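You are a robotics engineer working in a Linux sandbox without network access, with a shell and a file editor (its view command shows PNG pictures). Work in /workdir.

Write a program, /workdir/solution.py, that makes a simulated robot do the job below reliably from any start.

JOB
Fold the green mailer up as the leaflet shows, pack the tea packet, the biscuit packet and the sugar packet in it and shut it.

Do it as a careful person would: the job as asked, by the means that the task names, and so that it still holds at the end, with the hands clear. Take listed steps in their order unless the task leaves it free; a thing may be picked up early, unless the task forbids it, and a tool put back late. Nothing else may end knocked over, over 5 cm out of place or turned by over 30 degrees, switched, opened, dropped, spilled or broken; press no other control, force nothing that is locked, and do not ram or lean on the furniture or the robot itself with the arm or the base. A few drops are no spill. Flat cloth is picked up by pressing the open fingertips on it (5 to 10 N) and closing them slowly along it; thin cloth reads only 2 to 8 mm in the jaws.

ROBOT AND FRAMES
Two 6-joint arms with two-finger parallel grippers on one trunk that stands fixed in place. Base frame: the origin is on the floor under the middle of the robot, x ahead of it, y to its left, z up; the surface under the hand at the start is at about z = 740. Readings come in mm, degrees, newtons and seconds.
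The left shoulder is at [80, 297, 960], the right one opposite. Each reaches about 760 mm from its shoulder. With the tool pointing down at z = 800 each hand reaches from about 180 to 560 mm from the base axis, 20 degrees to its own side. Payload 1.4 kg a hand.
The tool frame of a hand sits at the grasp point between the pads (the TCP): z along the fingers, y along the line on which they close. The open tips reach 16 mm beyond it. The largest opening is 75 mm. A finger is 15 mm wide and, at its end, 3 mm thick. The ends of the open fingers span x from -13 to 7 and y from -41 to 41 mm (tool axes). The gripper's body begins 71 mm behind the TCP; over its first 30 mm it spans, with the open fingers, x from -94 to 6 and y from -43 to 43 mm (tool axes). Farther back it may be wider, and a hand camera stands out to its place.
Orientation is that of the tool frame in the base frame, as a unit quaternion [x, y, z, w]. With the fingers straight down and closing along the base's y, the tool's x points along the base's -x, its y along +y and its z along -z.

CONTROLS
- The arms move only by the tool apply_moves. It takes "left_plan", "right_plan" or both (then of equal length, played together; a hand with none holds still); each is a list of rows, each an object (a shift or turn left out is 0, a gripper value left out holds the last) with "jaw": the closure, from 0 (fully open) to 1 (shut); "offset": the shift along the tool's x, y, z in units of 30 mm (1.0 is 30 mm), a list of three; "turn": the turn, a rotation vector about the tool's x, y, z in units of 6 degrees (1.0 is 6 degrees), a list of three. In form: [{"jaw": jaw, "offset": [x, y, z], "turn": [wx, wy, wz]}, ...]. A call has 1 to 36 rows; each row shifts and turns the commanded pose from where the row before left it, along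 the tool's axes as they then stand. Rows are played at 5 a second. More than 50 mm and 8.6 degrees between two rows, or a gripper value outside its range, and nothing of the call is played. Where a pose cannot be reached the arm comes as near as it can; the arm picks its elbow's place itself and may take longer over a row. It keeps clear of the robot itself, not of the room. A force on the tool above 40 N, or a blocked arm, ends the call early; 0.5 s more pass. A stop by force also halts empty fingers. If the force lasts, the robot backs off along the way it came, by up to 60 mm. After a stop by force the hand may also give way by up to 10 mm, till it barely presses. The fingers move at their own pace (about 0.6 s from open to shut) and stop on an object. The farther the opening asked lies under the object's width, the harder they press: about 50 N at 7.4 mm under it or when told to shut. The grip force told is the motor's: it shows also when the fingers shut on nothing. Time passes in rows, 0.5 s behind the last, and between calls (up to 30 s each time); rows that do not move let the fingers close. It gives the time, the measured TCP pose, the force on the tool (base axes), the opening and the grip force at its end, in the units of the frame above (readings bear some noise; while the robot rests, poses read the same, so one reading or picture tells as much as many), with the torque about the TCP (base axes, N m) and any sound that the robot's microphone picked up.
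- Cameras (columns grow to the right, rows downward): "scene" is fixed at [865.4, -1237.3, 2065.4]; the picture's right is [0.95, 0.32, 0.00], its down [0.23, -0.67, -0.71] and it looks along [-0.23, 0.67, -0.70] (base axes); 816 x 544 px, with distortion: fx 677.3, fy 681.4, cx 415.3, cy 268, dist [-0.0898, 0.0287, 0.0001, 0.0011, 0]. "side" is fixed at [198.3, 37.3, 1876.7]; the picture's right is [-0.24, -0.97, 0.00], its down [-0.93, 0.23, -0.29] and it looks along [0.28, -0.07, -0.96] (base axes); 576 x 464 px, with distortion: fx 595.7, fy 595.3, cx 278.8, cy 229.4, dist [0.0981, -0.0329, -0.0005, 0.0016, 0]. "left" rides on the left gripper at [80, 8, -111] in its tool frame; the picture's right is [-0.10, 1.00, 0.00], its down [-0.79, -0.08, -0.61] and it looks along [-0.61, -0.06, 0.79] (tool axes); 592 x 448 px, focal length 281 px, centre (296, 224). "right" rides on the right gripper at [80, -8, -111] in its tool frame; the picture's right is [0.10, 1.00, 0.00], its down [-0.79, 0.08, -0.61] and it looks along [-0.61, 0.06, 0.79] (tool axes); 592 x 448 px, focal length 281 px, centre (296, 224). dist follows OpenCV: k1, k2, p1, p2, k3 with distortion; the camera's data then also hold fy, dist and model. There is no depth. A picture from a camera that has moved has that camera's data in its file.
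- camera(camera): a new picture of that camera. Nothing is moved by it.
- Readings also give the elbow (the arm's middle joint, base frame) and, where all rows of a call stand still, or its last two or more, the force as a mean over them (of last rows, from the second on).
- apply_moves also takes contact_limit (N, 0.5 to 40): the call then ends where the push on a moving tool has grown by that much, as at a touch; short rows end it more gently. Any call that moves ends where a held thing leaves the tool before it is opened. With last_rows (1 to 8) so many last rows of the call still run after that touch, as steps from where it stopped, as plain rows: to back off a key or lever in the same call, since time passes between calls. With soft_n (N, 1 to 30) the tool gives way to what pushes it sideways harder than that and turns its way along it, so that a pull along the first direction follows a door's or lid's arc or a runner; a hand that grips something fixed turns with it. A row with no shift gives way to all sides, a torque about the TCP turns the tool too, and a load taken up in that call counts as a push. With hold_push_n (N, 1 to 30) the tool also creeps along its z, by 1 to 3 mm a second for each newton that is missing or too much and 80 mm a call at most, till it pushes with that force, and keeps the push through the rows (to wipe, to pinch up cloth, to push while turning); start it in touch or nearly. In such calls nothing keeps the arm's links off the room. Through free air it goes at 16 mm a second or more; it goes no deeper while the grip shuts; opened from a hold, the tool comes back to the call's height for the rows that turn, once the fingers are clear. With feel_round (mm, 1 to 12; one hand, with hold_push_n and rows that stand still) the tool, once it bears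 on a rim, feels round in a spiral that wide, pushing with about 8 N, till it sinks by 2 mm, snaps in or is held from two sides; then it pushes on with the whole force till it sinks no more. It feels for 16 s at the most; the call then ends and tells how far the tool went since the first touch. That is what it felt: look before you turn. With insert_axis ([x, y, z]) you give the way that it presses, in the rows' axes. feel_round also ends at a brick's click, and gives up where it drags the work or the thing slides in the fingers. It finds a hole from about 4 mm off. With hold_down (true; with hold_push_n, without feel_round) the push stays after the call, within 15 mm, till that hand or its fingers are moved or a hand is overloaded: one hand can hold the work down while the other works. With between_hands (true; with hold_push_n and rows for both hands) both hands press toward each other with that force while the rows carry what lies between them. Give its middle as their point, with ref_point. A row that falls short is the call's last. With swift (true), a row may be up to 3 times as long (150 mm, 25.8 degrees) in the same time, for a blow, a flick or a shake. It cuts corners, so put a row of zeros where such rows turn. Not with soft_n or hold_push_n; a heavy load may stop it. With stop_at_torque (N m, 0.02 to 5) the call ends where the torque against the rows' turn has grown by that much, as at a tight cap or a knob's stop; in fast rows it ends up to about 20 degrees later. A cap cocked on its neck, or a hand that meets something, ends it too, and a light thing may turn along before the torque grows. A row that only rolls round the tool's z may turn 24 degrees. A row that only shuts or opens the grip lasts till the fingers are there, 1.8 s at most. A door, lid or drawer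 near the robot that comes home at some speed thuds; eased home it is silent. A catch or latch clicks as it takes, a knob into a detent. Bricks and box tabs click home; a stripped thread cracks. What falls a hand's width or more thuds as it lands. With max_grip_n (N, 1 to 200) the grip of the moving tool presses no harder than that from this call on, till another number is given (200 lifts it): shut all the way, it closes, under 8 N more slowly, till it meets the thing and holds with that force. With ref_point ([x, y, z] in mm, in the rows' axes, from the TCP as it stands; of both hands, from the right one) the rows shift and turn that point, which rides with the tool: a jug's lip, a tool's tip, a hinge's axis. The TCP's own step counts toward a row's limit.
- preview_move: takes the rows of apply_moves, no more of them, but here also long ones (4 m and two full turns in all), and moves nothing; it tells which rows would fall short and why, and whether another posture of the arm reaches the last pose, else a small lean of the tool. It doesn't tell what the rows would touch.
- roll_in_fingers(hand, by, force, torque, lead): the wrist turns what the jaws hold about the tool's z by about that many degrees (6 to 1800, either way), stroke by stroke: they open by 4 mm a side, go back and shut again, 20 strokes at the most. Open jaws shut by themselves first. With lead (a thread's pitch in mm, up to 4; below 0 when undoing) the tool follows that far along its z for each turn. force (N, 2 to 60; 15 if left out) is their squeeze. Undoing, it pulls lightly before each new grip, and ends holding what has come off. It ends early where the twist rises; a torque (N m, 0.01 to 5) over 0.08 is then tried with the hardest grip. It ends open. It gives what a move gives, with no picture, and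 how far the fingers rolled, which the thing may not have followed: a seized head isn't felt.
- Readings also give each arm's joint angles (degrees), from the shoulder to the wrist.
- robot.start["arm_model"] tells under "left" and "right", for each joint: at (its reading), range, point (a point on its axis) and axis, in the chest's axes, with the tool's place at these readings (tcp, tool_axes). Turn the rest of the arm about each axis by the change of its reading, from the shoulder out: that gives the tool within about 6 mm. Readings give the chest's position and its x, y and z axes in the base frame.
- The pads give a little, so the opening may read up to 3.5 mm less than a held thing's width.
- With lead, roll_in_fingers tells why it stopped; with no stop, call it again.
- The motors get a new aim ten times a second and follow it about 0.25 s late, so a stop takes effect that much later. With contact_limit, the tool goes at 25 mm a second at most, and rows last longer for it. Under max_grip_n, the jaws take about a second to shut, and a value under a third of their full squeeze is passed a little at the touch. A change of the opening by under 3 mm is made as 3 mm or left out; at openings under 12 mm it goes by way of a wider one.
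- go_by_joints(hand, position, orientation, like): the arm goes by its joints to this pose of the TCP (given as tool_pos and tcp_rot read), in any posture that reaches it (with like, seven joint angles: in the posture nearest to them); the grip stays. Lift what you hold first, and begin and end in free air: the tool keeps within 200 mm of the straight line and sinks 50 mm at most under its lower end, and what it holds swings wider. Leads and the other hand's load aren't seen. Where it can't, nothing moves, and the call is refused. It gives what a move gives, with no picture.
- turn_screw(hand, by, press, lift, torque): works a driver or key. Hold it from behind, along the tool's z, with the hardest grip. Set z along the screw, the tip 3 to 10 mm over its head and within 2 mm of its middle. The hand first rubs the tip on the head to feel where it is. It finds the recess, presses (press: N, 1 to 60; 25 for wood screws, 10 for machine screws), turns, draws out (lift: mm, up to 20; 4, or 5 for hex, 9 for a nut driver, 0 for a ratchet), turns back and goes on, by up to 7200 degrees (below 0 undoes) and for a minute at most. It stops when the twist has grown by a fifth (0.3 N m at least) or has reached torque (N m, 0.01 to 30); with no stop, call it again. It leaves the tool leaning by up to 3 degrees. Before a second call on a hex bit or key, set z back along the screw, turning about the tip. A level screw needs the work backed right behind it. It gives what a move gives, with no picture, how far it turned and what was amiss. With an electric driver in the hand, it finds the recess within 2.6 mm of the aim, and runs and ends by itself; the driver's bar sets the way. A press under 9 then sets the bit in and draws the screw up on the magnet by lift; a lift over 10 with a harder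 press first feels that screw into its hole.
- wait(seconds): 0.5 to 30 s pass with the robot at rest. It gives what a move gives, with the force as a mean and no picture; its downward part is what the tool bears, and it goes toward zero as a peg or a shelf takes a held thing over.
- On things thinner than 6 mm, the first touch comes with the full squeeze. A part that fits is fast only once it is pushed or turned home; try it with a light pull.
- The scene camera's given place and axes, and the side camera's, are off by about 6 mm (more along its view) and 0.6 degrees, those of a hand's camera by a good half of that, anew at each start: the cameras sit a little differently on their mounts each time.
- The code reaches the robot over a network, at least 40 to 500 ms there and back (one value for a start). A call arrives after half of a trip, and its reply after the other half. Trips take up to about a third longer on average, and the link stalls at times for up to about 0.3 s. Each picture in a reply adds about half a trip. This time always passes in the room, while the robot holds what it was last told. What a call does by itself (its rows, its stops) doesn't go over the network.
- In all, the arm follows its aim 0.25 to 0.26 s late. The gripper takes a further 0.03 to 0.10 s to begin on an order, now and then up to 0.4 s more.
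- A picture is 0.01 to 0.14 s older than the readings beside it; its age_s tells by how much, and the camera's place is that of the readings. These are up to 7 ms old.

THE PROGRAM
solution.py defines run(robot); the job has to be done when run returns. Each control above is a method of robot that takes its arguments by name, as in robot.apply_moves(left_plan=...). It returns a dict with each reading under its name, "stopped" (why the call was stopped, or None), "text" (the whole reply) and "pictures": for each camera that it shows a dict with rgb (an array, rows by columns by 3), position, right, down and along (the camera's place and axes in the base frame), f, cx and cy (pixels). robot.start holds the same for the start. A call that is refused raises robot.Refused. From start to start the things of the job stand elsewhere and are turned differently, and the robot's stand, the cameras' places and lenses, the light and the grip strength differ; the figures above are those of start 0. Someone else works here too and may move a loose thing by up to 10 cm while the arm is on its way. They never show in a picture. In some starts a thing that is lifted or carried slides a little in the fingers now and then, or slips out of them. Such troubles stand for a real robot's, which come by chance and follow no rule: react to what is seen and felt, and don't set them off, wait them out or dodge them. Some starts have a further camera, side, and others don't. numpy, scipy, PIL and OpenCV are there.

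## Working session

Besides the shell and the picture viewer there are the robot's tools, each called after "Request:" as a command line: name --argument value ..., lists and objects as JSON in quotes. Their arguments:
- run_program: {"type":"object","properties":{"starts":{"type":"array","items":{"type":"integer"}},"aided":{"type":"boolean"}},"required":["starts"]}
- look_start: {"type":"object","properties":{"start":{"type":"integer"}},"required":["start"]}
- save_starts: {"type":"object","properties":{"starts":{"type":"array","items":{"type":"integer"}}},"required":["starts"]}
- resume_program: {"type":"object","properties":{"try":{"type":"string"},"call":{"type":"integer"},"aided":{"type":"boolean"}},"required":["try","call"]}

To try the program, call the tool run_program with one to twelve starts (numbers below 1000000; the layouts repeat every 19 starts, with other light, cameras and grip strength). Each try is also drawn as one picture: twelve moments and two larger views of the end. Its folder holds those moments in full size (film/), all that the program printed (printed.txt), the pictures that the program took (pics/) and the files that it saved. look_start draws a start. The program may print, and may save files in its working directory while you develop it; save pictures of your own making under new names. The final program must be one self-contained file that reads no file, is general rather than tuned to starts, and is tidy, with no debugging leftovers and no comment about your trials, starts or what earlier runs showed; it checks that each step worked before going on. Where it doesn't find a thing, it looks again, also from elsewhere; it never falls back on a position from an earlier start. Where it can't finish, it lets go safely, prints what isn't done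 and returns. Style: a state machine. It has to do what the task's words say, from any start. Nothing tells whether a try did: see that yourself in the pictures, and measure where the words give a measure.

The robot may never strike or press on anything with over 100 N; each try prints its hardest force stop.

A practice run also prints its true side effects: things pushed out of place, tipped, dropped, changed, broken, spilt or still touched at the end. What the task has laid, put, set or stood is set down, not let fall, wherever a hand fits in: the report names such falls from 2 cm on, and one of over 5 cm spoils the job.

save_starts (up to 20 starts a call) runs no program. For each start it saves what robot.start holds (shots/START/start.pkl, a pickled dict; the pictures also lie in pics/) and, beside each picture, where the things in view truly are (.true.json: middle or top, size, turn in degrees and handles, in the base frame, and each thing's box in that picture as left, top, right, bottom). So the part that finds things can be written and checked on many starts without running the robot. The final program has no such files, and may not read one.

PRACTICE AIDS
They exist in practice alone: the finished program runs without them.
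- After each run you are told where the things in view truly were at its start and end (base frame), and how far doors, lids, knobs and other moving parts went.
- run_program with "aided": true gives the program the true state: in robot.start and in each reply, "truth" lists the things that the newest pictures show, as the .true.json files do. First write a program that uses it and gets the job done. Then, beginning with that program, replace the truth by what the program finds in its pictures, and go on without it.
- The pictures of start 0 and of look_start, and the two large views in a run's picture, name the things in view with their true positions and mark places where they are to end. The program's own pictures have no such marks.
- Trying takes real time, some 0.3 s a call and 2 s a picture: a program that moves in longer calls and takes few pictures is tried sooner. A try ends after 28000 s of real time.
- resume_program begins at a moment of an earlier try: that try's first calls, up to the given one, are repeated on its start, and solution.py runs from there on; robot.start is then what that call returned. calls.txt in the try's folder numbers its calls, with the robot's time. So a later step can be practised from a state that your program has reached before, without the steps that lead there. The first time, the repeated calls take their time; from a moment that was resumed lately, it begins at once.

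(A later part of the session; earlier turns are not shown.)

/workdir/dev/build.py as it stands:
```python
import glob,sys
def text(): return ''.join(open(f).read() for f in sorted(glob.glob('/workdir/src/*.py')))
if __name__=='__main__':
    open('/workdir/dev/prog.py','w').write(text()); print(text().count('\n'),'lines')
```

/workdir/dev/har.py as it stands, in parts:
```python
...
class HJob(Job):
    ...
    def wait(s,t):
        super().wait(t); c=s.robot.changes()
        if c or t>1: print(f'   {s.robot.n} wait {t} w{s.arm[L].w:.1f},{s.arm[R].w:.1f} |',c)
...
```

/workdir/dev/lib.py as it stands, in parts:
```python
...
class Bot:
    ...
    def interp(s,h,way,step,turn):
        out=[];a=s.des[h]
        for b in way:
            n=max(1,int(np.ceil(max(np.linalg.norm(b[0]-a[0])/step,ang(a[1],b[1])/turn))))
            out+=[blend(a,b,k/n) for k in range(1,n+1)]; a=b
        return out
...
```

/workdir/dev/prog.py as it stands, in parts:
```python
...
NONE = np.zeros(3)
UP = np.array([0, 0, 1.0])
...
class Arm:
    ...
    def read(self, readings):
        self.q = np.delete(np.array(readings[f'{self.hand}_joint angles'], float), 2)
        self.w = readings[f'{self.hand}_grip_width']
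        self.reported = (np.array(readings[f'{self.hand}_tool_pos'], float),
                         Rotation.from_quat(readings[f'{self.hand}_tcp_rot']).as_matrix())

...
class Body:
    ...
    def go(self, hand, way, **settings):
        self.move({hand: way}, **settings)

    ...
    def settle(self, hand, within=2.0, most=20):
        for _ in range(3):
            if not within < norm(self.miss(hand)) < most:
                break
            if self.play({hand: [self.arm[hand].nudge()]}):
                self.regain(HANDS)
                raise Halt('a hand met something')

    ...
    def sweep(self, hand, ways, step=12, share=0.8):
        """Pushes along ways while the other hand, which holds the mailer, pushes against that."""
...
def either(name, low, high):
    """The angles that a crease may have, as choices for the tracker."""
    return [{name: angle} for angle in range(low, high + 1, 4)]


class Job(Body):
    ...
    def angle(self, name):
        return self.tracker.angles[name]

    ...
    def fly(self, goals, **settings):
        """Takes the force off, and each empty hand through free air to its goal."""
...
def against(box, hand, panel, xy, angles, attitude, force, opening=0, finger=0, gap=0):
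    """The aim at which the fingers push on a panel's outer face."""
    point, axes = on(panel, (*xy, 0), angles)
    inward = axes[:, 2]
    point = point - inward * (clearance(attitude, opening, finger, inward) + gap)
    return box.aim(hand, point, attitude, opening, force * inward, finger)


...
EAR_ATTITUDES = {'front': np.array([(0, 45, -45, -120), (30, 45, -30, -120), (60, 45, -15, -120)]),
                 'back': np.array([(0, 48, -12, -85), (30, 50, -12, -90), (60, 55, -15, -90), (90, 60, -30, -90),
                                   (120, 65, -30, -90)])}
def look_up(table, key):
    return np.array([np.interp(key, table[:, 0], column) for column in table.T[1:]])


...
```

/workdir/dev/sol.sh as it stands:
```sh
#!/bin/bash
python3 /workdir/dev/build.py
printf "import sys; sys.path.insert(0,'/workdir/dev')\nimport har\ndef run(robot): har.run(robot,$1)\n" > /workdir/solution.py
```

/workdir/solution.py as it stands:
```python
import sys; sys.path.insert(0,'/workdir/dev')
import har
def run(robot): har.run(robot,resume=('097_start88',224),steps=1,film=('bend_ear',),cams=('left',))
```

```bash
cd /workdir; python3 -c "
import cv2,numpy as np
f=lambda n:cv2.imread('runs/099_start88/'+n)
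cv2.imwrite('tmp/a.png',np.hstack([f('f0264_left.jpg'),f('f0266_left.jpg')]))"; for s in 93 94 101; do echo == $s; grep -B3 -A4 "passed its limit" runs/097_start$s/log.txt | cut -c1-210; done; for s in 79 80; do grep -E "tea\(" runs/097_start$s/log.txt | tail -2 | cut -c1-200; done
```

```text
== 93
   183 bend_front_wall:1435<front_wall:1849  r at[15 -123 20] e[0 -7 -2] F[3 -8 5] w0.0 g44 | fron=28
   184 bend_front_wall:1437<front_wall:1849  r at[15 -63 59] e[0 1 -2] F[0 -5 1] w0.0 g44 l at[9 21 10] e[-6 -3 3] F[6 4 21] w0.0 g44 | fron=90
   185 bend_front_wall:1437<front_wall:1849  r at[19 -28 55] e[4 4 0] F[0 -5 2] w0.0 g44 l at[8 21 11] e[-7 -3 4] F[6 3 22] w0.0 g44 | RFear=1 fron=124
    ! 186 stopped in row 6 (left hand): the force on the tool passed its limit at 40 N (the readings are from after the stop); the commanded pose is now the measured one
   189 bend_front_wall:1437<front_wall:1849  r at[20 -7 47] e[5 4 9] F[3 -11 12] w0.0 g44 l at[9 26 11] e[-6 2 4] F[4 5 17] w0.0 g43 | RFear=-8 fron=138 LFear=-6 back=85 box(428,58,741,-48,0)
   189 bend_front_wall:1437<front_wall:1849  r at[20 -7 47] e[5 4 9] F[3 -11 12] w0.0 g44 l at[9 26 11] e[-6 2 4] F[4 5 17] w0.0 g43 | 
   190 bend_front_wall:1437<front_wall:1849  r at[20 -3 46] e[5 5 13] F[2 -14 14] w0.0 g43 l at[10 27 11] e[-5 3 4] F[4 5 17] w0.0 g43 | RFear=-14 fron=141 LFear=-12
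   191 wait 25 w0.0,0.0 | RFear=-18 fron=142 LFear=-16
== 94
   345 seat_side:1622<lock_side:1635  l at[85 11 19] e[-5 0 -2] F[0 0 22] w10.5 g2 | 
   346 seat_side:1623<lock_side:1635  l at[80 12 21] e[-8 1 0] F[2 0 23] w13.6 g0 | 
   347 seat_side:1621<lock_side:1635  l at[87 12 23] e[-3 1 0] F[-1 -1 -4] w9.0 g18 | Linne=111 RBear=91
    ! 348 stopped in row 7 (left hand): the force on the tool passed its limit at 40 N (the readings are from after the stop); the commanded pose is now the measured one
    ! 349 stopped (left hand): the held thing left the tool; the commanded pose is now the measured one
   351 seat_side:1622<lock_side:1635  r at[69 -1 70] e[-3 4 2] F[1 1 12] w48.0 g0 | RBear=85 box(416,-1,741,-90,0)
   352 seat_side:1622<lock_side:1635  l at[84 10 15] e[-6 -1 -6] F[3 -3 34] w10.5 g22 | Linne=109
   352 seat_side:1622<lock_side:1635  l at[84 10 15] e[-6 -1 -6] F[3 -3 34] w10.5 g22 | 
== 101
   512 pick:1124<pack:1207  r at[398 -92 91] e[-1 0 -1] F[0 0 1] w60.1 g0 l at[332 -137 190] e[3 -5 0] F[-1 -3 -1] w0.0 g42 | 
   packets sugar[ 335.4 -436.8] err[-7.6 -3.8] -0
   514 pick:1132<pack:1207  r at[437 -83 28] e[-1 -1 -3] F[-1 0 1] w60.1 g0 | 
    ! 518 stopped in row 6 (right hand): the force on the tool passed its limit at 40 N (the readings are from after the stop); the commanded pose is now the measured one
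   521 pick:1134<pack:1207  l at[329 -133 189] e[0 -1 -1] F[-1 -3 -1] w0.0 g41 | 
   522 pick:1134<pack:1207  r at[439 -80 9] e[1 2 3] F[-3 0 9] w60.1 g0 | 
   522 pick:1134<pack:1207  r at[439 -80 9] e[1 2 3] F[-3 0 9] w60.1 g0 | 
   523 grip:874<pick:1135  r at[438 -83 8] e[1 -1 2] F[0 -1 8] w46.4 g3 | 
   556 bend_tuck:1696<tuck:1964  r at[51 32 213] e[1 0 1] F[-1 -1 0] w2.2 g32 | tuck=53 box(422,9,741,-91,0) tea(425,14,751,177,0) biscuit(425,15,768,-5,0) sugar(423,7,784,-179,0)
   574 lower_lid:1733<shut_lid:1743  r at[10 -30 108] e[0 -1 1] F[0 0 2] w51.2 g1 | lid=57 tuck=112 box(425,9,741,-91,0) tea(428,14,751,177,0) biscuit(428,15,768,-5,0) sugar(426,7,784,-178,0)
   541 lower_lid:1733<shut_lid:1743  r at[9 -32 95] e[-1 1 1] F[1 0 3] w48.5 g1 | lid=66 box(428,18,741,-91,0) tea(429,22,751,-3,0) biscuit(429,23,768,176,0) sugar(429,15,784,2,0)
   542 lower_lid:1736<shut_lid:1743  r at[11 -42 101] e[1 5 2] F[1 -3 3] w60.2 g0 | fron=90 lid=68 tuck=105 box(426,18,741,-91,0) tea(427,21,751,-3,0) biscuit(427,22,768,176,0) sugar(427,14,784,2,0)
```

View /workdir/tmp/a.png

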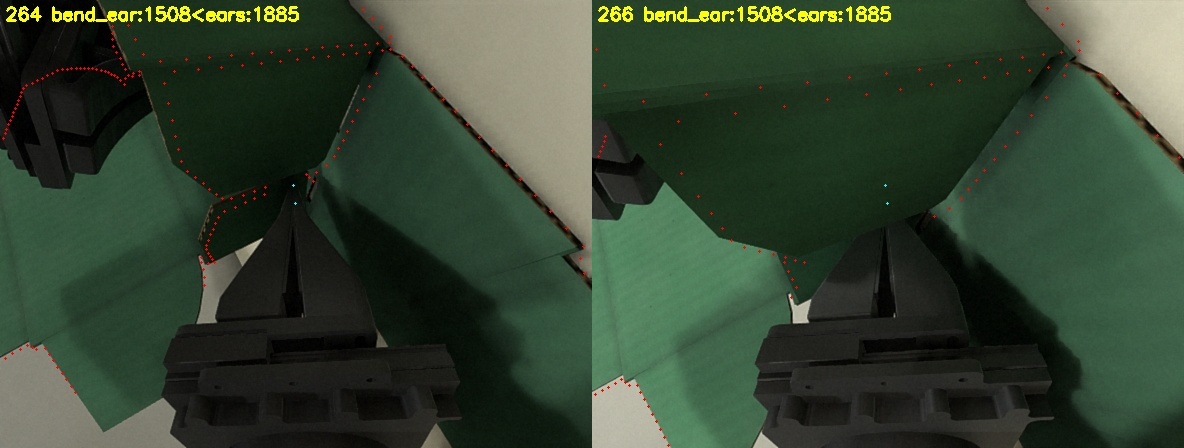

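```bash
cd /workdir; cat >> dev/har.py <<'EOF'
def earfail(j):
    new=P.bend_ear; n=[0]
    def old(job, hand, wall, start):
        n[0]+=1
        if n[0]>2: return new(job,hand,wall,start)
        box, table = job.box, EAR_ATTITUDES[wall]
        along, top = (-1, 135) if wall == 'front' else (1, 157)
        def at(angle, force, gap=0, x=131):
            angles = {wall: np.interp(angle, (10, 75), (job.angle(wall), 93)), f'right {wall} ear': angle}
            aim = against(box, hand, f'right {wall} ear', (x, 81 * along), angles, look_up(table, angle), force, gap=gap)
            return aim._replace(force=aim.force - force * np.interp(angle, (70, 130), (0, 0.9)) * UP)
        job.fly({hand: at(min(start, 40), 0, 10, 165)}); job.settle(hand, 3)
        job.go(hand, at(min(start, 40), 0, 10)); job.settle(hand)
        job.sweep(hand, [[at(angle, 0.3 + angle / 42) for angle in angles if angle >= min(start, 40)]
                     for angles in ((0, 15, 30, 45), (60, 75, 90), (105, 120, top))], step=10)
        job.wait(5)
        job.sweep(hand, [[at(120, 1.5), at(105, 0.5), at(85, 0), at(65, 0), at(65, 0, 20)]], step=15)
        job.go(hand, box.aim(hand, (165, 25 * along, 95), look_up(table, 70)), step=30)
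        job.tracker.angles[f'{hand} {wall} ear'] = 84
    P.bend_ear=old
EOF
dev/sol.sh "resume=('097_start88',224),steps=5,prep=har.earfail"
```

```text
2019 lines
```

Request:
resume_program --try "097_start88" --call 224 --aided true

```text
start 88: the program ran to its end; ended at 701 s after 127 calls; force stops 0; side effects: none; picture: runs/100_start88/film.png
truly, at the start (base frame, mm): green mailer middle [408.0, 50.0, 741.0], turned -90.0 degrees; tea packet middle [303.0, 476.0, 748.0], turned 45.0 degrees; green mailer inside top [412.0, 50.0, 743.0], turned -90.0 degrees; biscuit packet middle [433.0, 354.0, 748.0], turned -27.0 degrees; sugar packet middle [297.0, -202.0, 748.0], turned -116.0 degrees; green mailer right front ear middle [314.0, -67.0, 741.0], turned to -0.0 degrees (shut 90.0, open 0.0); green mailer front wall middle [313.0, 49.0, 741.0], turned to -0.0 degrees (shut 90.0, open 0.0); green mailer right outer wall middle [408.0, -80.0, 741.0], turned to -0.0 degrees (shut 90.0, open 0.0); green mailer right wall top middle [408.0, -120.0, 741.0], turned to 0.0 degrees (shut 90.0, open 0.0); green mailer left inner wall middle [407.0, 259.0, 741.0], turned to 0.0 degrees (shut 90.0, open 0.0); green mailer left front ear middle [313.0, 166.0, 741.0], turned to -0.0 degrees (shut 90.0, open 0.0); green mailer right inner wall middle [408.0, -159.0, 741.0], turned to 0.0 degrees (shut 90.0, open 0.0); green mailer left wall top middle [407.0, 220.0, 741.0], turned to 0.0 degrees (shut 90.0, open 0.0); green mailer left outer wall middle [407.0, 180.0, 741.0], turned to -0.0 degrees (shut 90.0, open 0.0); green mailer right back ear middle [502.0, -66.0, 741.0], turned to 0.0 degrees (shut 90.0, open 0.0); green mailer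 back wall middle [503.0, 50.0, 741.0], turned to -0.0 degrees (shut 90.0, open 0.0)
truly, at the end (base frame, mm): green mailer middle [428.0, 0.0, 741.0], turned -91.0 degrees; tea packet middle [362.0, 487.0, 748.0], turned 0.0 degrees; green mailer inside top [432.0, 0.0, 743.0], turned -91.0 degrees; biscuit packet middle [517.0, 446.0, 748.0], turned 0.0 degrees; sugar packet middle [365.0, -410.0, 748.0], turned 180.0 degrees; green mailer left wall top middle [430.0, 90.0, 815.0], turned to 90.0 degrees (shut 90.0, open 0.0); green mailer right lid wing middle [496.0, -111.0, 870.0], turned to -7.8 degrees (shut 90.0, open 0.0); green mailer right front ear middle [392.0, -91.0, 777.0], turned to 86.4 degrees (shut 90.0, open 0.0); green mailer left front ear middle [397.0, 91.0, 777.0], turned to 89.5 degrees (shut 90.0, open 0.0); green mailer left lid wing middle [498.0, 107.0, 871.0], turned to 0.2 degrees (shut 90.0, open 0.0); green mailer left outer wall middle [430.0, 93.0, 778.0], turned to 89.6 degrees (shut 90.0, open 0.0); green mailer right inner wall middle [423.0, -209.0, 742.0], turned to 0.2 degrees (shut 90.0, open 0.0); green mailer left inner wall middle [430.0, 86.0, 779.0], turned to 89.4 degrees (shut 90.0, open 0.0); green mailer right wall top middle [424.0, -170.0, 742.0], turned to 0.3 degrees (shut 90.0, open 0.0); green mailer right outer wall middle [425.0, -130.0, 742.0], turned to 0.0 degrees (shut 90.0, open 0.0); green mailer right back ear middle [458.0, -96.0, 776.0], turned to 79.6 degrees (shut 90.0, open 0.0)
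truly, parts that move: green mailer right front ear turns from 90 (shut) to 0 (open) degrees: -0 at the start, -0 to 86.9 on the way, 86.4 at the end; green mailer front wall turns from 90 (shut) to 0 (open) degrees: -0 at the start, -0 to 91.3 on the way, 88.5 at the end; green mailer right outer wall turns from 90 (shut) to 0 (open) degrees: -0 at the start, -0 to 7.8 on the way, 0 at the end; green mailer right wall top turns from 90 (shut) to 0 (open) degrees: 0 at the start, 0 to 0.6 on the way, 0.3 at the end; green mailer left inner wall turns from 90 (shut) to 0 (open) degrees: 0 at the start, -0.1 to 110.7 on the way, 89.4 at the end; green mailer left front ear turns from 90 (shut) to 0 (open) degrees: -0 at the start, -12.5 to 148.3 on the way, 89.5 at the end; green mailer right inner wall turns from 90 (shut) to 0 (open) degrees: 0 at the start, 0 to 0.4 on the way, 0.2 at the end; green mailer left wall top turns from 90 (shut) to 0 (open) degrees: 0 at the start, -0.1 to 95.1 on the way, 90 at the end
```

```bash
cd /workdir; cut -c1-200 runs/100_start88/log.txt | tail -n +17 | head -110
```

```text
   247 ears:1885  l at[126 90 13] e[1 1 -3] F[1 5 -2] w0.0 g40 | LBear=-9
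   251 ears:1885  l at[124 42 21] e[0 4 -5] F[1 4 -1] w0.0 g40 r at[15 26 10] e[-5 6 3] F[3 -4 22] w0.0 g44 | back=85 LBear=41
   252 ears:1885  l at[91 15 18] e[-5 -2 -3] F[1 0 2] w0.0 g40 r at[13 25 11] e[-7 5 4] F[3 -3 22] w0.0 g44 | LBear=94
   253 ears:1885  l at[58 39 11] e[4 3 -11] F[1 -3 2] w0.0 g40 r at[14 23 9] e[-6 3 2] F[2 0 24] w0.0 g44 | back=78 LBear=156
   254 wait 5 w0.0,0.0 | 
   255 ears:1885  l at[130 32 20] e[-1 -1 -4] F[-1 -1 2] w0.0 g40 r at[15 28 10] e[-5 8 4] F[1 -5 23] w0.0 g44 | back=76 LBear=92
   256 ears:1885  l at[163 25 94] e[-2 0 -1] F[-1 3 -1] w0.0 g40 | 
STATE ears call 256 t 522 clock 01:18:26
   257 views_from:1024<fits:1038  l at[181 -99 200] e[-1 -2 0] F[1 -1 -2] w0.0 g40 r at[198 -91 198] e[0 1 -2] F[0 2 0] w0.0 g44 | 
  LOOK 1.0s 259 conf 0.96 box (420.0, 6.0, 741.0, -91.0, 0) err [-5.  -0.4] 0.3 | fron?=85 back?=76 lid?=-11 LFear=87 LBear=92 RFear=87 RBear?=92 Rwing=-8
STATE side_walls call 259 t 528 clock 01:18:36
   260 raise_side:1549<side_walls:1909  l at[283 2 85] e[-2 -4 -5] F[-2 -2 1] w0.0 g40 | 
   261 take_wall:1456<hold_for_side:1542  r at[43 -61 118] e[0 2 -1] F[1 -2 0] w44.0 g0 | 
   262 take_wall:1458<hold_for_side:1542  r at[43 -63 42] e[0 0 -1] F[0 1 2] w44.0 g0 | 
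   263 grip:874<take_wall:1459  r at[43 -62 42] e[0 0 -1] F[-1 2 -1] w6.6 g0 | 
   264 wait 0.5 w0.0,2.2 | fron=90 box(418,5,742,-91,0)
   266 raise_side:1557<side_walls:1909  r at[56 -54 57] e[5 1 -5] F[-2 2 -1] w2.2 g35 | Route=8 box(422,-1,761,-92,10)
   267 raise_side:1558<side_walls:1909  l at[212 7 21] e[0 1 -4] F[2 3 -2] w0.0 g40 | fron=91 Loute=1
   268 raise_side:1559<side_walls:1909  r at[43 -58 42] e[0 2 -2] F[1 0 16] w2.2 g35 | Route=0 Linne=7 Lrim=8 Loute=13 box(421,3,742,-92,0)
   269 raise_side:1561<side_walls:1909  l at[204 15 56] e[-1 -2 -5] F[3 1 -3] w63.8 g0 r at[43 -58 42] e[0 2 -2] F[2 0 17] w2.2 g35 | Linne=9 Lrim=10 Loute=34
   270 raise_side:1561<side_walls:1909  l at[116 13 102] e[-5 -4 -6] F[2 2 0] w63.8 g0 r at[43 -58 42] e[0 2 -2] F[3 1 18] w2.2 g35 | Linne=5 LFear=89 Lrim=6 Loute=88
   271 raise_side:1562<side_walls:1909  l at[102 11 100] e[1 -5 -9] F[3 0 -2] w63.8 g0 r at[43 -58 42] e[0 2 -2] F[3 -1 17] w2.2 g35 | Linne=12 Lrim=18 Loute=90
   272 wait 5 w63.8,2.2 | 
   273 raise_side:1564<side_walls:1909  l at[240 15 88] e[0 -2 -2] F[0 0 -2] w63.8 g0 r at[43 -57 42] e[0 3 -2] F[1 0 18] w2.2 g35 | Linne=1 LFear=87 Lrim=7 Loute=49
   274 let_go:1465<raise_side:1565  r at[44 -59 42] e[1 1 -1] F[0 2 -2] w2.2 g35 | fron=90
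   275 grip:874<let_go:1466  r at[44 -59 43] e[1 1 -1] F[0 0 -2] w36.3 g0 | fron=89
   277 let_go:1468<raise_side:1565  r at[84 -59 95] e[3 1 0] F[-1 1 -2] w36.3 g0 | 
STATE side_walls call 277 t 572 clock 01:20:05
   278 views_from:1024<fits:1038  l at[182 -100 201] e[-1 -3 1] F[0 0 0] w0.0 g44 r at[199 -92 199] e[2 0 -1] F[-2 0 -1] w0.0 g43 | 
  LOOK 1.0s 280 conf 0.95 box (421.0, 3.0, 741.0, -92.0, 0) err [-3.6 -0.1] -0.2 | fron?=89 back?=75 lid?=-11 Loute=49 Lrim=7 LFear=87 LBear?=92 RFear=87 RBear=91 Rwing=-8
   281 right_back_wall:1575<side_walls:1913  r at[74 2 98] e[2 0 -2] F[0 -3 1] w59.8 g0 | 
   282 right_back_wall:1576<side_walls:1913  r at[74 11 86] e[2 3 0] F[0 -4 1] w59.8 g0 | 
   284 right_back_wall:1578<side_walls:1913  r at[66 15 81] e[-6 7 11] F[0 -2 13] w59.4 g0 | RBear=100 back=75
   285 right_back_wall:1579<side_walls:1913  r at[62 -4 76] e[-10 1 8] F[0 2 9] w59.6 g0 | RBear=106 back=92
   286 right_back_wall:1580<side_walls:1913  r at[66 -4 72] e[-6 1 4] F[0 3 8] w47.5 g0 | RBear=102
   287 rise:885<side_walls:1914  r at[66 -8 100] e[-6 -3 5] F[0 -1 -2] w47.7 g0 | RBear=92 back=85
STATE side_walls call 287 t 592 clock 01:20:27
   288 views_from:1024<fits:1038  l at[182 -106 196] e[-1 -1 -4] F[0 0 1] w0.0 g43 r at[198 -92 199] e[2 -2 -1] F[-1 0 -1] w0.0 g40 | 
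  LOOK 0.3s 290 conf 0.94 box (422.0, 3.0, 741.0, -91.0, 0) err [-3.8 -0. ] -0.7 | fron?=88 back?=85 lid?=-10 Loute=48 Lrim=7 LFear=87 LBear=92 RFear=87 RBear?=92 Rwing=-8
   291 roll_side:1591<lock_side:1632  l at[222 16 124] e[2 -1 -6] F[-3 -3 1] w64.2 g0 | 
   292 take_wall:1456<hold_for_side:1542  r at[45 -59 117] e[2 1 -1] F[1 -3 0] w44.2 g0 | 
   293 take_wall:1458<hold_for_side:1542  r at[45 -61 42] e[2 -1 -2] F[0 1 1] w44.2 g0 | 
   294 grip:874<take_wall:1459  r at[44 -60 43] e[1 0 0] F[0 0 -2] w10.3 g0 | 
   295 wait 0.5 w64.2,2.4 | fron=90 back=84 box(423,3,742,-92,0)
   297 roll_side:1592<lock_side:1632  r at[43 -57 44] e[0 3 0] F[1 -1 19] w2.4 g35 | 
   298 roll_side:1596<lock_side:1632  l at[216 17 47] e[-1 0 -5] F[0 0 2] w64.2 g0 | 
   299 roll_side:1598<lock_side:1632  l at[117 12 100] e[-5 -5 -7] F[2 3 -1] w64.2 g0 r at[42 -58 43] e[-1 1 0] F[3 0 19] w2.4 g35 | LFear=90 Loute=90
   300 roll_side:1598<lock_side:1632  l at[90 7 90] e[3 -7 -12] F[2 0 -1] w64.0 g0 r at[42 -58 43] e[-1 1 0] F[2 0 19] w2.4 g35 | Linne=12 Lrim=52
   301 roll_side:1599<lock_side:1632  l at[83 5 75] e[-5 -6 -6] F[3 -2 3] w64.2 g0 r at[41 -58 44] e[-2 2 0] F[3 0 20] w2.4 g35 | Linne=10 Lrim=81
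   302 roll_side:1599<lock_side:1632  l at[67 0 52] e[-15 -9 -6] F[0 -2 2] w64.2 g0 r at[41 -58 44] e[-2 2 0] F[3 0 19] w2.4 g35 | Linne=29 Lrim=88
   303 roll_side:1599<lock_side:1632  l at[67 -2 27] e[-19 -8 -6] F[2 -2 1] w56.5 g1 r at[41 -58 44] e[-2 2 0] F[2 -1 18] w2.4 g35 | Linne=48 Lrim=91 LBear=89
   304 roll_side:1605<lock_side:1632  l at[69 3 20] e[0 -8 -6] F[3 -3 1] w50.8 g1 | Linne=53
   305 let_go:1465<lock_side:1634  r at[43 -60 44] e[0 0 0] F[1 -1 0] w2.4 g35 | 
   306 grip:874<let_go:1466  r at[44 -60 43] e[1 0 0] F[0 0 -3] w36.3 g0 | Lrim=92
   308 let_go:1468<lock_side:1634  r at[85 -59 92] e[4 0 -3] F[0 0 -2] w36.3 g0 | 
   309 right_back_wall:1575<lock_side:1635  r at[75 6 98] e[3 4 -2] F[0 0 2] w60.5 g0 | 
   310 right_back_wall:1576<lock_side:1635  r at[74 8 82] e[2 0 -4] F[-1 -3 1] w60.5 g0 | 
   314 right_back_wall:1578<lock_side:1635  r at[67 14 78] e[-5 6 8] F[1 -2 14] w60.1 g0 | RBear=100 back=85 box(425,2,742,-92,1)
   315 right_back_wall:1579<lock_side:1635  r at[65 5 76] e[-7 10 8] F[1 2 10] w60.5 g0 | RBear=102 back=91
   316 right_back_wall:1580<lock_side:1635  r at[67 8 75] e[-5 13 7] F[0 2 9] w48.4 g0 | 
   317 seat_side:1619<lock_side:1636  l at[79 7 17] e[-1 -4 -4] F[-4 2 22] w29.3 g9 | Linne=68 Lrim=95
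   318 seat_side:1620<lock_side:1636  l at[81 6 17] e[1 -5 -6] F[-2 -1 -1] w29.3 g8 | 
    ! 319 stopped in row 4 (left hand): the held thing left the tool; the commanded pose is now the measured one
   322 seat_side:1622<lock_side:1636  r at[68 5 72] e[-4 10 4] F[0 2 11] w48.4 g1 | Linne=109 Lrim=69 RBear=92 box(425,-1,742,-93,0)
    ! 323 stopped in row 4 (left hand): the held thing left the tool; the commanded pose is now the measured one
   326   r at[68 5 72] e[-4 10 4] F[0 0 12] w48.4 g1 | 
   327   l at[88 7 19] e[-2 -4 -4] F[-4 2 -3] w10.3 g2 | 
   327 seat_side:1622<lock_side:1636  l at[88 7 19] e[-2 -4 -4] F[-4 2 -3] w10.3 g2 | 
   327 seat_side:1622<lock_side:1636  l at[88 7 19] e[-2 -4 -4] F[-4 2 -3] w10.3 g2 | 
   328 seat_side:1623<lock_side:1636  l at[86 9 19] e[-4 -2 -2] F[-1 0 24] w10.3 g2 | 
   329 seat_side:1624<lock_side:1636  l at[82 10 21] e[-6 -1 0] F[1 -4 24] w14.3 g0 | 
   330 seat_side:1622<lock_side:1636  l at[88 12 24] e[-2 1 1] F[-1 -1 -2] w9.0 g26 | Linne=111
    ! 331 stopped in row 1 (left hand): the held thing left the tool; the commanded pose is now the measured one
    ! 332 stopped (left hand): the held thing left the tool; the commanded pose is now the measured one
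   334 seat_side:1623<lock_side:1636  r at[68 4 72] e[-4 9 4] F[0 0 9] w48.4 g1 | 
    ! 335 heard: click, click | stopped in row 5 (left hand): the held thing left the tool; the commanded pose is now the measured one
   338   r at[67 4 72] e[-5 9 4] F[-1 1 10] w48.4 g1 | fron=88 Linne=99 Lrim=81 RBear=88 box(425,1,742,-92,0)
   339   l at[89 11 14] e[-1 0 -7] F[-1 1 27] w9.5 g4 | Linne=90 Lrim=90
   339 seat_side:1623<lock_side:1636  l at[89 11 14] e[-1 0 -7] F[-1 1 27] w9.5 g4 | 
   339 seat_side:1623<lock_side:1636  l at[89 11 14] e[-1 0 -7] F[-1 1 27] w9.5 g4 | 
   340 seat_side:1624<lock_side:1636  l at[86 11 15] e[-2 0 -6] F[1 -2 28] w14.3 g0 | RBear=86
   341 let_go:1465<lock_side:1637  l at[86 12 19] e[-2 1 -2] F[0 0 -2] w14.3 g0 | 
   342 grip:874<let_go:1466  l at[88 11 19] e[0 0 -2] F[0 -1 -2] w34.3 g0 | 
   344 let_go:1468<lock_side:1637  l at[87 -41 96] e[-1 -3 1] F[-2 2 0] w34.3 g0 | 
   345 let_go:1465<lock_side:1638  r at[68 1 73] e[-4 6 5] F[1 0 -2] w48.4 g0 | 
   346 grip:874<let_go:1466  r at[68 -1 73] e[-4 4 5] F[0 0 -2] w60.3 g0 | RBear=85 box(428,0,741,-91,0)
   348 let_go:1468<lock_side:1638  r at[121 -9 94] e[2 0 -1] F[-1 0 -2] w60.5 g0 | RBear=80
   349 views_from:1024<fits:1038  l at[185 -111 199] e[1 -7 -1] F[-1 1 -1] w0.0 g44 r at[196 -94 199] e[0 -2 -1] F[0 0 -2] w0.0 g44 | 
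  LOOK 0.4s 351 conf 0.90 box (428.0, 0.0, 741.0, -91.0, 0) err [-3.5 -0.3] -0.7 | fron?=88 back?=91 lid?=-10 Loute=90 Lrim=90 Linne=89 LFear=90 LBear?=90 RFear=86 RBear=80 Rwing=-8
END 351 t 700 01:23:55 {'find the flat mailer': 1, 'put the tea packet aside': 1, 'put the biscuit packet aside': 1, 'put the sugar packet aside': 1, 'move the blank into place': 2, 'measure the arms 
```

```bash
cd /workdir; python3 - <<'EOF'
s=open('dev/har.py').read()
s=s.replace("(x, 81 * along), angles, look_up(table, angle), force, gap=gap)\n            return aim._replace(force=aim.force - force * np.interp(angle, (70, 130), (0, 0.9)) * UP)\n        job.fly({hand: at(min","(x, (81 if wall=='front' or angle<70 else 78) * along), angles, look_up(table, angle), force, gap=gap)\n            return aim._replace(force=aim.force - force * np.interp(angle, (70, 130), (0, 0.9)) * UP)\n        job.fly({hand: at(min")
open('dev/har.py','w').write(s)
EOF
dev/sol.sh "resume=('097_start88',224),steps=3,prep=har.earfail"; sed -n 1540,1645p dev/prog.py; sed -n 1896,1925p dev/prog.py
```

```text
2019 lines
    """Grips the front wall. Gives the function for the holder's aims."""
    at = on_front_wall(job, holder, 43, 42, 36)
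    take_wall(job, holder, at, 40, 44)
    return at


def raise_side(job, hand):
    """Tips the mailer, gets the fingers under the flat side wall and bends that up against the ears."""
    box, holder, attitude = job.box, OTHER[hand], leaning(55, 18)
    job.fly({hand: box.aim(hand, (285, 6, 90), attitude)})
    hold = hold_for_side(job, holder)

    def tipped(share):
        flip = -SIDE[holder]
        turn, corner = rx(-5 * share) @ ry(10 * flip * share), np.array([93 * flip, 59, 0])
        return hold(Frame(box.to_room(corner - turn @ corner), box.axes @ turn), angle=89)

    job.go(holder, [tipped(0), tipped(0.5), tipped(1)], step=10, turn=3)
    job.go(hand, [box.aim(hand, (x, 6, z), attitude) for x, z in ((280, 28), (255, 25), (212, 25))], step=15)
    job.go(holder, [tipped(0.5), tipped(0), hold(down=16, angle=89)], step=10, turn=3)
    rising = [side_aim(box, hand, *way) for way in SIDE_WAY[:6]]
    job.sweep(hand, [rising[:3], rising[3:]], step=7)
    job.sweep(hand, [[side_aim(box, hand, 90, 28, 34, 64, 2.5, 45)]])
    job.wait(5)
    job.sweep(hand, [[raised(aim, 0) for aim in rising[:1:-1]] + [side_aim(box, hand, 38, 15, 55, 64, 0, 90, 10)]])
    let_go(job, holder, 36)


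def right_back_wall(job, hand, force=10):
    """Brings the back wall upright by pressing on the ears and drawing them together. The hand stays there."""
    box = job.box

    def at(y, z, force=NONE):
        return box.aim(hand, (72, y, z), (60, -5, -8), 60, force)

    job.fly({hand: at(2, 100)})
    job.go(hand, at(8, 86), step=12)
    job.settle(hand)
    job.go(hand, [at(8, 70), at(8, 70, -force * UP)], step=8)
    job.go(hand, at(-5, 68, (0, -2, -force)), step=3, hold=2)
    job.go(hand, job.goal(hand)._replace(w=48), hold=2)


def roll_side(job, hand):
    """Rolls the inner wall over the ears and down into the box, till the fingers are astride the side wall."""
    box, holder, outer = job.box, OTHER[hand], job.angle(f'{hand} outer')

    def behind(angle, tilt, opening, push, gap=0):
        attitude = leaning(tilt, 34)
        return against(box, hand, 'right outer', (143, 6), {'right outer': angle}, attitude, push, opening, -1, gap)

    job.fly({hand: side_aim(box, hand, 38, 15, 55, 64, 0, 110, -30)})
    job.go(holder, hold_for_side(job, holder)(down=16, angle=89))
    if job.angle(f'{hand} rim') + job.angle(f'{hand} inner') < 70:
        ways = SIDE_WAY[2:][SIDE_WAY[2:, 0] >= min(outer - 12, 80)]
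        aims = [side_aim(box, hand, *way) for way in ways]
        job.go(hand, [side_aim(box, hand, 38, 15, 55, 64, 0, 90, 15), side_aim(box, hand, *ways[0, :4], 0, 45, 15)],
               step=20)
        job.sweep(hand, [aims[:-8], aims[-8:-6]], step=7)
        job.sweep(hand, [aims[-6:-4], aims[-4:-2], aims[-2:]], step=7, share=0.5)
    else:
        start = behind(min(outer, 48), 55, 75, 0, 6)
        job.go(hand, [drawn_back(start, 50), start], step=15)
        job.sweep(hand, [[behind(70, 50, 75, 1.5), behind(90, 38, 70, 3)],
                         [behind(90, 18, 62, 3), behind(90, 0, 58, 3)]], step=7)
    job.go(hand, raised(astride(job, hand, 52, 0), 5), step=4, hold=2)
    if job.miss(hand)[2] > 20:
        raise Halt('the fingers did not get astride the side wall')


def astride(job, hand, opening, force):
    """The aim at which the outer finger lies on a side wall and the palm presses on its rim."""
    x = min(95 - opening / 2, 90.5)
    aim = job.box.aim(hand, (x, 11, 21), leaning(0, 34), opening, force * np.array([-0.06, 0, -1]))
    return aim._replace(contact=np.array([6, SIDE[hand] * (88 - x), -57]))


def seat_side(job, hand):
    """Bends the rim square under the palm, then holds the wall together and presses on it till its tabs click."""
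    job.go(hand, [astride(job, hand, opening, 21) for opening in (52, 52, 47, 42, 37, 32, 30)], hold=2)
    job.go(hand, raised(astride(job, hand, 30, 0), 2))
    for opening, force in ((10.5, 24), (9.7, 30), (9, 30), (8, 30), (9.3, 34), (8.5, 34)):
        job.go(hand, raised(astride(job, hand, opening, 0), 2), hold=4, again=4)
        job.go(hand, astride(job, hand, opening, force), hold=2, again=4)
        job.go(hand, astride(job, hand, 14, force), hold=2, again=4)
        if job.clicks >= 2 and force >= 30:
            break


def lock_side(job, hand, first):
    """Rolls a side wall up and seats it. Tells whether its tabs were heard to click."""
    holder, job.clicks = OTHER[hand], 0
    roll_side(job, hand)
    if first:
        let_go(job, holder, 36)
        right_back_wall(job, holder)
    seat_side(job, hand)
    let_go(job, hand, 34 if job.clicks else 75)
    let_go(job, holder, 60 if first else 36)
    return job.clicks > 0


# The wing's angle, the distance from its crease, the lid's angle under the push, the hand's tilt, opening and push.
WING_WAY = np.array([(24, 52, 6, 58, 0, 3.6), (42, 46, 6, 60, 20, 3.6), (60, 41, 4, 62, 44, 3.6),
                     (77, 38, 2, 64, 64, 3.5), (93, 37, 0, 66, 68, 3.3), (108, 39, -1, 68, 68, 3.1),
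                     (124, 42, -2, 70, 62, 2.6), (138, 44, -3, 70, 48, 2)])

def side_walls(job):
    for hand in (L, R):
        if hand in job.locked:
            continue
        if loose_ears(job, hand):
            return ears
        if out_of_place(job, 20, 8):
            return side_walls
        first, outer = not job.locked, job.angle(f'{hand} outer')
        if outer < 28:
            job.attempt(f'raise the {hand} side wall', 3)
            job.expect(side_angles(hand, 50, 12), side_choices(hand), either('back', 60, 100))
            raise_side(job, hand)
        elif first and job.angle('back') < 84 and job.tries.get('right the back wall', 0) < 2:
            job.attempt('right the back wall', 2)
            job.expect(None, either('back', 60, 100))
            right_back_wall(job, OTHER[hand])
            job.rise(OTHER[hand], 95)
        else:
            job.attempt(f'lock the {hand} side wall', 3)
            job.expect(side_angles(hand, 50, 110, 0.4), side_choices(hand), either('back', 60, 100))
            if lock_side(job, hand, first):
                job.locked.append(hand)
                job.tracker.fix({**side_angles(hand, 89.7, 180), f'{hand} front ear': 89.5, f'{hand} back ear': 89.5})
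                job.expect({'front': 89, 'back': 89},
                           *[either(f'{OTHER[hand]} {wall} ear', 50, 100) for wall in ('front', 'back') if first])
        return side_walls
    return fill_box
```

Request:
resume_program --try "097_start88" --call 224 --aided true

```text
start 88: the program ran to its end; ended at 570 s after 55 calls; force stops 0; side effects: none; picture: runs/101_start88/film.png
truly, at the start (base frame, mm): green mailer middle [408.0, 50.0, 741.0], turned -90.0 degrees; tea packet middle [303.0, 476.0, 748.0], turned 45.0 degrees; green mailer inside top [412.0, 50.0, 743.0], turned -90.0 degrees; biscuit packet middle [433.0, 354.0, 748.0], turned -27.0 degrees; sugar packet middle [297.0, -202.0, 748.0], turned -116.0 degrees; green mailer right front ear middle [314.0, -67.0, 741.0], turned to -0.0 degrees (shut 90.0, open 0.0); green mailer front wall middle [313.0, 49.0, 741.0], turned to -0.0 degrees (shut 90.0, open 0.0); green mailer right outer wall middle [408.0, -80.0, 741.0], turned to -0.0 degrees (shut 90.0, open 0.0); green mailer right wall top middle [408.0, -120.0, 741.0], turned to 0.0 degrees (shut 90.0, open 0.0); green mailer left inner wall middle [407.0, 259.0, 741.0], turned to 0.0 degrees (shut 90.0, open 0.0); green mailer left front ear middle [313.0, 166.0, 741.0], turned to -0.0 degrees (shut 90.0, open 0.0); green mailer right inner wall middle [408.0, -159.0, 741.0], turned to 0.0 degrees (shut 90.0, open 0.0); green mailer left wall top middle [407.0, 220.0, 741.0], turned to 0.0 degrees (shut 90.0, open 0.0); green mailer left outer wall middle [407.0, 180.0, 741.0], turned to -0.0 degrees (shut 90.0, open 0.0); green mailer right back ear middle [502.0, -66.0, 741.0], turned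 to 0.0 degrees (shut 90.0, open 0.0); green mailer back wall middle [503.0, 50.0, 741.0], turned to -0.0 degrees (shut 90.0, open 0.0)
truly, at the end (base frame, mm): green mailer middle [422.0, 6.0, 741.0], turned -91.0 degrees; tea packet middle [362.0, 487.0, 748.0], turned 0.0 degrees; green mailer inside top [426.0, 6.0, 743.0], turned -91.0 degrees; biscuit packet middle [517.0, 446.0, 748.0], turned 0.0 degrees; sugar packet middle [365.0, -410.0, 748.0], turned 180.0 degrees; green mailer left front ear middle [387.0, 98.0, 779.0], turned to 87.1 degrees (shut 90.0, open 0.0); green mailer right front ear middle [384.0, -85.0, 779.0], turned to 86.8 degrees (shut 90.0, open 0.0); green mailer right inner wall middle [418.0, -203.0, 742.0], turned to -0.0 degrees (shut 90.0, open 0.0); green mailer right wall top middle [419.0, -164.0, 742.0], turned to -0.0 degrees (shut 90.0, open 0.0); green mailer left wall top middle [424.0, 176.0, 742.0], turned to -0.1 degrees (shut 90.0, open 0.0); green mailer left inner wall middle [425.0, 215.0, 742.0], turned to -0.1 degrees (shut 90.0, open 0.0); green mailer right outer wall middle [419.0, -124.0, 742.0], turned to 0.0 degrees (shut 90.0, open 0.0); green mailer left outer wall middle [424.0, 136.0, 742.0], turned to 0.1 degrees (shut 90.0, open 0.0); green mailer right back ear middle [476.0, -84.0, 785.0], turned to 91.5 degrees (shut 90.0, open 0.0); green mailer left back ear middle [479.0, 92.0, 785.0], turned to 97.2 degrees (shut 90.0, open 0.0); green mailer front wall middle [359.0, 7.0, 778.0], turned to 84.5 degrees (shut 90.0, open 0.0)
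truly, parts that move: green mailer right front ear turns from 90 (shut) to 0 (open) degrees: -0 at the start, -0 to 86.9 on the way, 86.8 at the end; green mailer front wall turns from 90 (shut) to 0 (open) degrees: -0 at the start, -0 to 87.5 on the way, 84.5 at the end; green mailer right outer wall turns from 90 (shut) to 0 (open) degrees: -0 at the start, -0 to -0 on the way, 0 at the end; green mailer right wall top turns from 90 (shut) to 0 (open) degrees: 0 at the start, 0 to 0 on the way, -0 at the end; green mailer left inner wall turns from 90 (shut) to 0 (open) degrees: 0 at the start, -0.1 to 0 on the way, -0.1 at the end; green mailer left front ear turns from 90 (shut) to 0 (open) degrees: -0 at the start, -12.5 to 149.2 on the way, 87.1 at the end; green mailer right inner wall turns from 90 (shut) to 0 (open) degrees: 0 at the start, 0 to 0 on the way, -0 at the end; green mailer left wall top turns from 90 (shut) to 0 (open) degrees: 0 at the start, -0.1 to 0 on the way, -0.1 at the end
```

```bash
cd /workdir; cut -c1-200 runs/101_start88/log.txt | tail -n +17 | head -60
```

```text
   248 ears:1885  l at[127 89 13] e[1 0 -3] F[1 3 -1] w0.0 g40 | LBear=-9
   252 ears:1885  l at[124 42 20] e[-1 4 -6] F[2 3 -2] w0.0 g40 r at[15 27 10] e[-5 7 4] F[3 -5 23] w0.0 g44 | back=85 LBear=42
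   253 ears:1885  l at[90 14 15] e[-6 -3 -4] F[2 1 1] w0.0 g41 r at[14 27 10] e[-6 7 4] F[4 -4 23] w0.0 g44 | back=84 LBear=95
   254 ears:1885  l at[59 34 7] e[4 -3 -12] F[3 -5 4] w0.0 g40 r at[14 24 9] e[-6 4 2] F[1 0 23] w0.0 g44 | back=45 LBear=94
   255 wait 5 w0.0,0.0 | back=43 LBear=97
   256 ears:1885  l at[130 33 19] e[-2 0 -4] F[0 -3 1] w0.0 g41 r at[15 28 11] e[-5 8 4] F[3 -5 22] w0.0 g44 | back=54 LBear=52
   257 ears:1885  l at[163 24 92] e[-2 -1 -3] F[0 3 -2] w0.0 g40 | 
STATE ears call 257 t 522 clock 01:26:35
   258 views_from:1024<fits:1038  l at[181 -98 200] e[-1 -2 0] F[0 -1 -1] w0.0 g40 r at[199 -92 197] e[1 0 -3] F[-1 3 1] w0.0 g44 | 
  LOOK 1.0s 260 conf 0.78 box (421.0, 6.0, 741.0, -91.0, 0) err [-4.6 -0.2] -0.2 | fron=85 back?=54 lid?=-11(+21) LFear=87 LBear=52 RFear=87 RBear=92 Rwing?=-8(-8)
   261 ears:1882  l at[168 -80 126] e[-2 0 -4] F[0 0 1] w0.0 g40 | 
   262 press:1278<ears:1883  r at[18 22 96] e[-2 2 0] F[2 -3 1] w0.0 g44 | 
   263 press:1279<ears:1883  r at[18 21 8] e[-2 1 3] F[0 -1 4] w0.0 g44 | 
   264 press:1280<ears:1883  r at[17 24 8] e[-3 4 2] F[1 -2 22] w0.0 g44 | 
   265 bend_ear:1504<ears:1885  l at[158 39 35] e[-1 -1 -3] F[0 -3 2] w0.0 g40 | 
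   267 bend_ear:1506<ears:1885  l at[126 56 23] e[-5 -3 -4] F[-1 -4 2] w0.0 g40 | 
   271 bend_ear:1508<ears:1885  l at[116 46 30] e[-6 -4 -1] F[2 4 -2] w0.0 g40 r at[14 26 10] e[-6 6 4] F[3 -3 24] w0.0 g44 | LBear=54
   272 bend_ear:1508<ears:1885  l at[91 30 33] e[-5 -3 -4] F[2 1 -2] w0.0 g40 r at[14 26 10] e[-6 6 3] F[3 -3 25] w0.0 g44 | back=57 LBear=96
   273 bend_ear:1508<ears:1885  l at[59 47 15] e[2 -2 -15] F[2 -3 4] w0.0 g41 r at[15 23 8] e[-5 3 2] F[1 -2 23] w0.0 g43 | LBear=164
   274 wait 5 w0.0,0.0 | LBear=166
   275 bend_ear:1511<ears:1885  l at[130 45 27] e[-1 -2 -4] F[-1 -3 2] w0.0 g40 r at[16 27 10] e[-4 7 4] F[2 -5 23] w0.0 g44 | LBear=97
   276 bend_ear:1512<ears:1885  l at[164 24 94] e[-1 -1 -1] F[0 2 -1] w0.0 g40 | 
STATE ears call 276 t 564 clock 01:27:29
   277 views_from:1024<fits:1038  l at[179 -102 202] e[-3 -2 2] F[1 1 -1] w0.0 g40 r at[198 -92 197] e[1 0 -3] F[0 2 1] w0.0 g44 | box(422,6,741,-91,0)
  LOOK 1.0s 279 conf 0.96 box (422.0, 6.0, 741.0, -91.0, 0) err [-5.  -0.1] -0.2 | fron=84 back?=57 lid?=-11 LFear=87 LBear=97 RFear=87 RBear=92 Rwing?=-8
END 279 t 570 01:27:36 {'find the flat mailer': 1, 'put the tea packet aside': 1, 'put the biscuit packet aside': 1, 'put the sugar packet aside': 1, 'move the blank into place': 2, 'measure the arms 
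```

```bash
cd /workdir; cat > /tmp/e1.py <<'EOF'
import sys; sys.path.insert(0,'/workdir/dev'); from ed import *
sub(E,'''    box = job.box

    def at(y, z, force=NONE):
        return box.aim(hand, (72, y, z), (60, -5, -8), 60, force)

    job.fly({hand: at(2, 100)})
    job.go(hand, at(8, 86), step=12)
    job.settle(hand)
    job.go(hand, [at(8, 70), at(8, 70, -force * UP)], step=8)
    job.go(hand, at(-5, 68, (0, -2, -force)), step=3, hold=2)
''','''    box, back = job.box, np.interp(job.angle('back'), (48, 72), (36, 8))

    def at(y, z, force=NONE):
        return box.aim(hand, (72, y, z), (60, -5, -8), 60, force)

    job.fly({hand: at(2, 100)})
    job.go(hand, at(back, 86 + (back - 8) / 6), step=12)
    job.settle(hand)
    job.go(hand, [at(back, 70), at(back, 70, -force * UP)], step=8)
    job.go(hand, at(-5, 68, (0, -2, -force)), step=3, hold=2)
''')
import re
s=open(F).read()
print(s.count("either('back', 60, 100)"))
s=s.replace("either('back', 60, 100)","either('back', 44, 100)")
open(F,'w').write(s)
EOF
python3 /tmp/e1.py; grep -n "def either" -A4 dev/prog.py; dev/sol.sh "resume=('097_start88',224),stop='fill_box',prep=har.earfail"
```

```text
5
974:def either(name, low, high):
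975-    """The angles that a crease may have, as choices for the tracker."""
976-    return [{name: angle} for angle in range(low, high + 1, 4)]
977-
978-
2019 lines
```

Request:
resume_program --try "097_start88" --call 224 --aided true

```text
start 88: the program ran to its end; ended at 889 s after 217 calls; force stops 0; side effects: none; picture: runs/102_start88/film.png
truly, at the start (base frame, mm): green mailer middle [408.0, 50.0, 741.0], turned -90.0 degrees; tea packet middle [303.0, 476.0, 748.0], turned 45.0 degrees; green mailer inside top [412.0, 50.0, 743.0], turned -90.0 degrees; biscuit packet middle [433.0, 354.0, 748.0], turned -27.0 degrees; sugar packet middle [297.0, -202.0, 748.0], turned -116.0 degrees; green mailer right front ear middle [314.0, -67.0, 741.0], turned to -0.0 degrees (shut 90.0, open 0.0); green mailer front wall middle [313.0, 49.0, 741.0], turned to -0.0 degrees (shut 90.0, open 0.0); green mailer right outer wall middle [408.0, -80.0, 741.0], turned to -0.0 degrees (shut 90.0, open 0.0); green mailer right wall top middle [408.0, -120.0, 741.0], turned to 0.0 degrees (shut 90.0, open 0.0); green mailer left inner wall middle [407.0, 259.0, 741.0], turned to 0.0 degrees (shut 90.0, open 0.0); green mailer left front ear middle [313.0, 166.0, 741.0], turned to -0.0 degrees (shut 90.0, open 0.0); green mailer right inner wall middle [408.0, -159.0, 741.0], turned to 0.0 degrees (shut 90.0, open 0.0); green mailer left wall top middle [407.0, 220.0, 741.0], turned to 0.0 degrees (shut 90.0, open 0.0); green mailer left outer wall middle [407.0, 180.0, 741.0], turned to -0.0 degrees (shut 90.0, open 0.0); green mailer right back ear middle [502.0, -66.0, 741.0], turned to 0.0 degrees (shut 90.0, open 0.0); green mailer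 back wall middle [503.0, 50.0, 741.0], turned to -0.0 degrees (shut 90.0, open 0.0)
truly, at the end (base frame, mm): green mailer middle [420.0, 4.0, 741.0], turned -91.0 degrees; tea packet middle [362.0, 487.0, 748.0], turned 0.0 degrees; green mailer inside top [424.0, 4.0, 743.0], turned -91.0 degrees; biscuit packet middle [517.0, 446.0, 748.0], turned 0.0 degrees; sugar packet middle [365.0, -410.0, 748.0], turned 180.0 degrees; green mailer left wall top middle [421.0, 94.0, 815.0], turned to 89.4 degrees (shut 90.0, open 0.0); green mailer right wall top middle [419.0, -87.0, 815.0], turned to 90.0 degrees (shut 90.0, open 0.0); green mailer left lid wing middle [492.0, 112.0, 871.0], turned to 0.1 degrees (shut 90.0, open 0.0); green mailer left front ear middle [388.0, 94.0, 777.0], turned to 89.5 degrees (shut 90.0, open 0.0); green mailer right lid wing middle [493.0, -106.0, 870.0], turned to -7.8 degrees (shut 90.0, open 0.0); green mailer right front ear middle [386.0, -86.0, 777.0], turned to 89.5 degrees (shut 90.0, open 0.0); green mailer left outer wall middle [421.0, 97.0, 778.0], turned to 89.6 degrees (shut 90.0, open 0.0); green mailer left inner wall middle [421.0, 90.0, 779.0], turned to 90.0 degrees (shut 90.0, open 0.0); green mailer right outer wall middle [419.0, -90.0, 778.0], turned to 89.6 degrees (shut 90.0, open 0.0); green mailer right inner wall middle [419.0, -83.0, 779.0], turned to 89.4 degrees (shut 90.0, open 0.0); green mailer left back ear middle [454.0, 93.0, 777.0], turned to 89.5 degrees (shut 90.0, open 0.0)
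truly, parts that move: green mailer right front ear turns from 90 (shut) to 0 (open) degrees: -0 at the start, -0 to 90 on the way, 89.5 at the end; green mailer front wall turns from 90 (shut) to 0 (open) degrees: -0 at the start, -0 to 91.6 on the way, 89.9 at the end; green mailer right outer wall turns from 90 (shut) to 0 (open) degrees: -0 at the start, -0 to 90.3 on the way, 89.6 at the end; green mailer right wall top turns from 90 (shut) to 0 (open) degrees: 0 at the start, 0 to 98.8 on the way, 90 at the end; green mailer left inner wall turns from 90 (shut) to 0 (open) degrees: 0 at the start, -0.1 to 110.8 on the way, 90 at the end; green mailer left front ear turns from 90 (shut) to 0 (open) degrees: -0 at the start, -12.5 to 147.9 on the way, 89.5 at the end; green mailer right inner wall turns from 90 (shut) to 0 (open) degrees: 0 at the start, 0 to 109.6 on the way, 89.4 at the end; green mailer left wall top turns from 90 (shut) to 0 (open) degrees: 0 at the start, -0.1 to 97 on the way, 89.4 at the end
```

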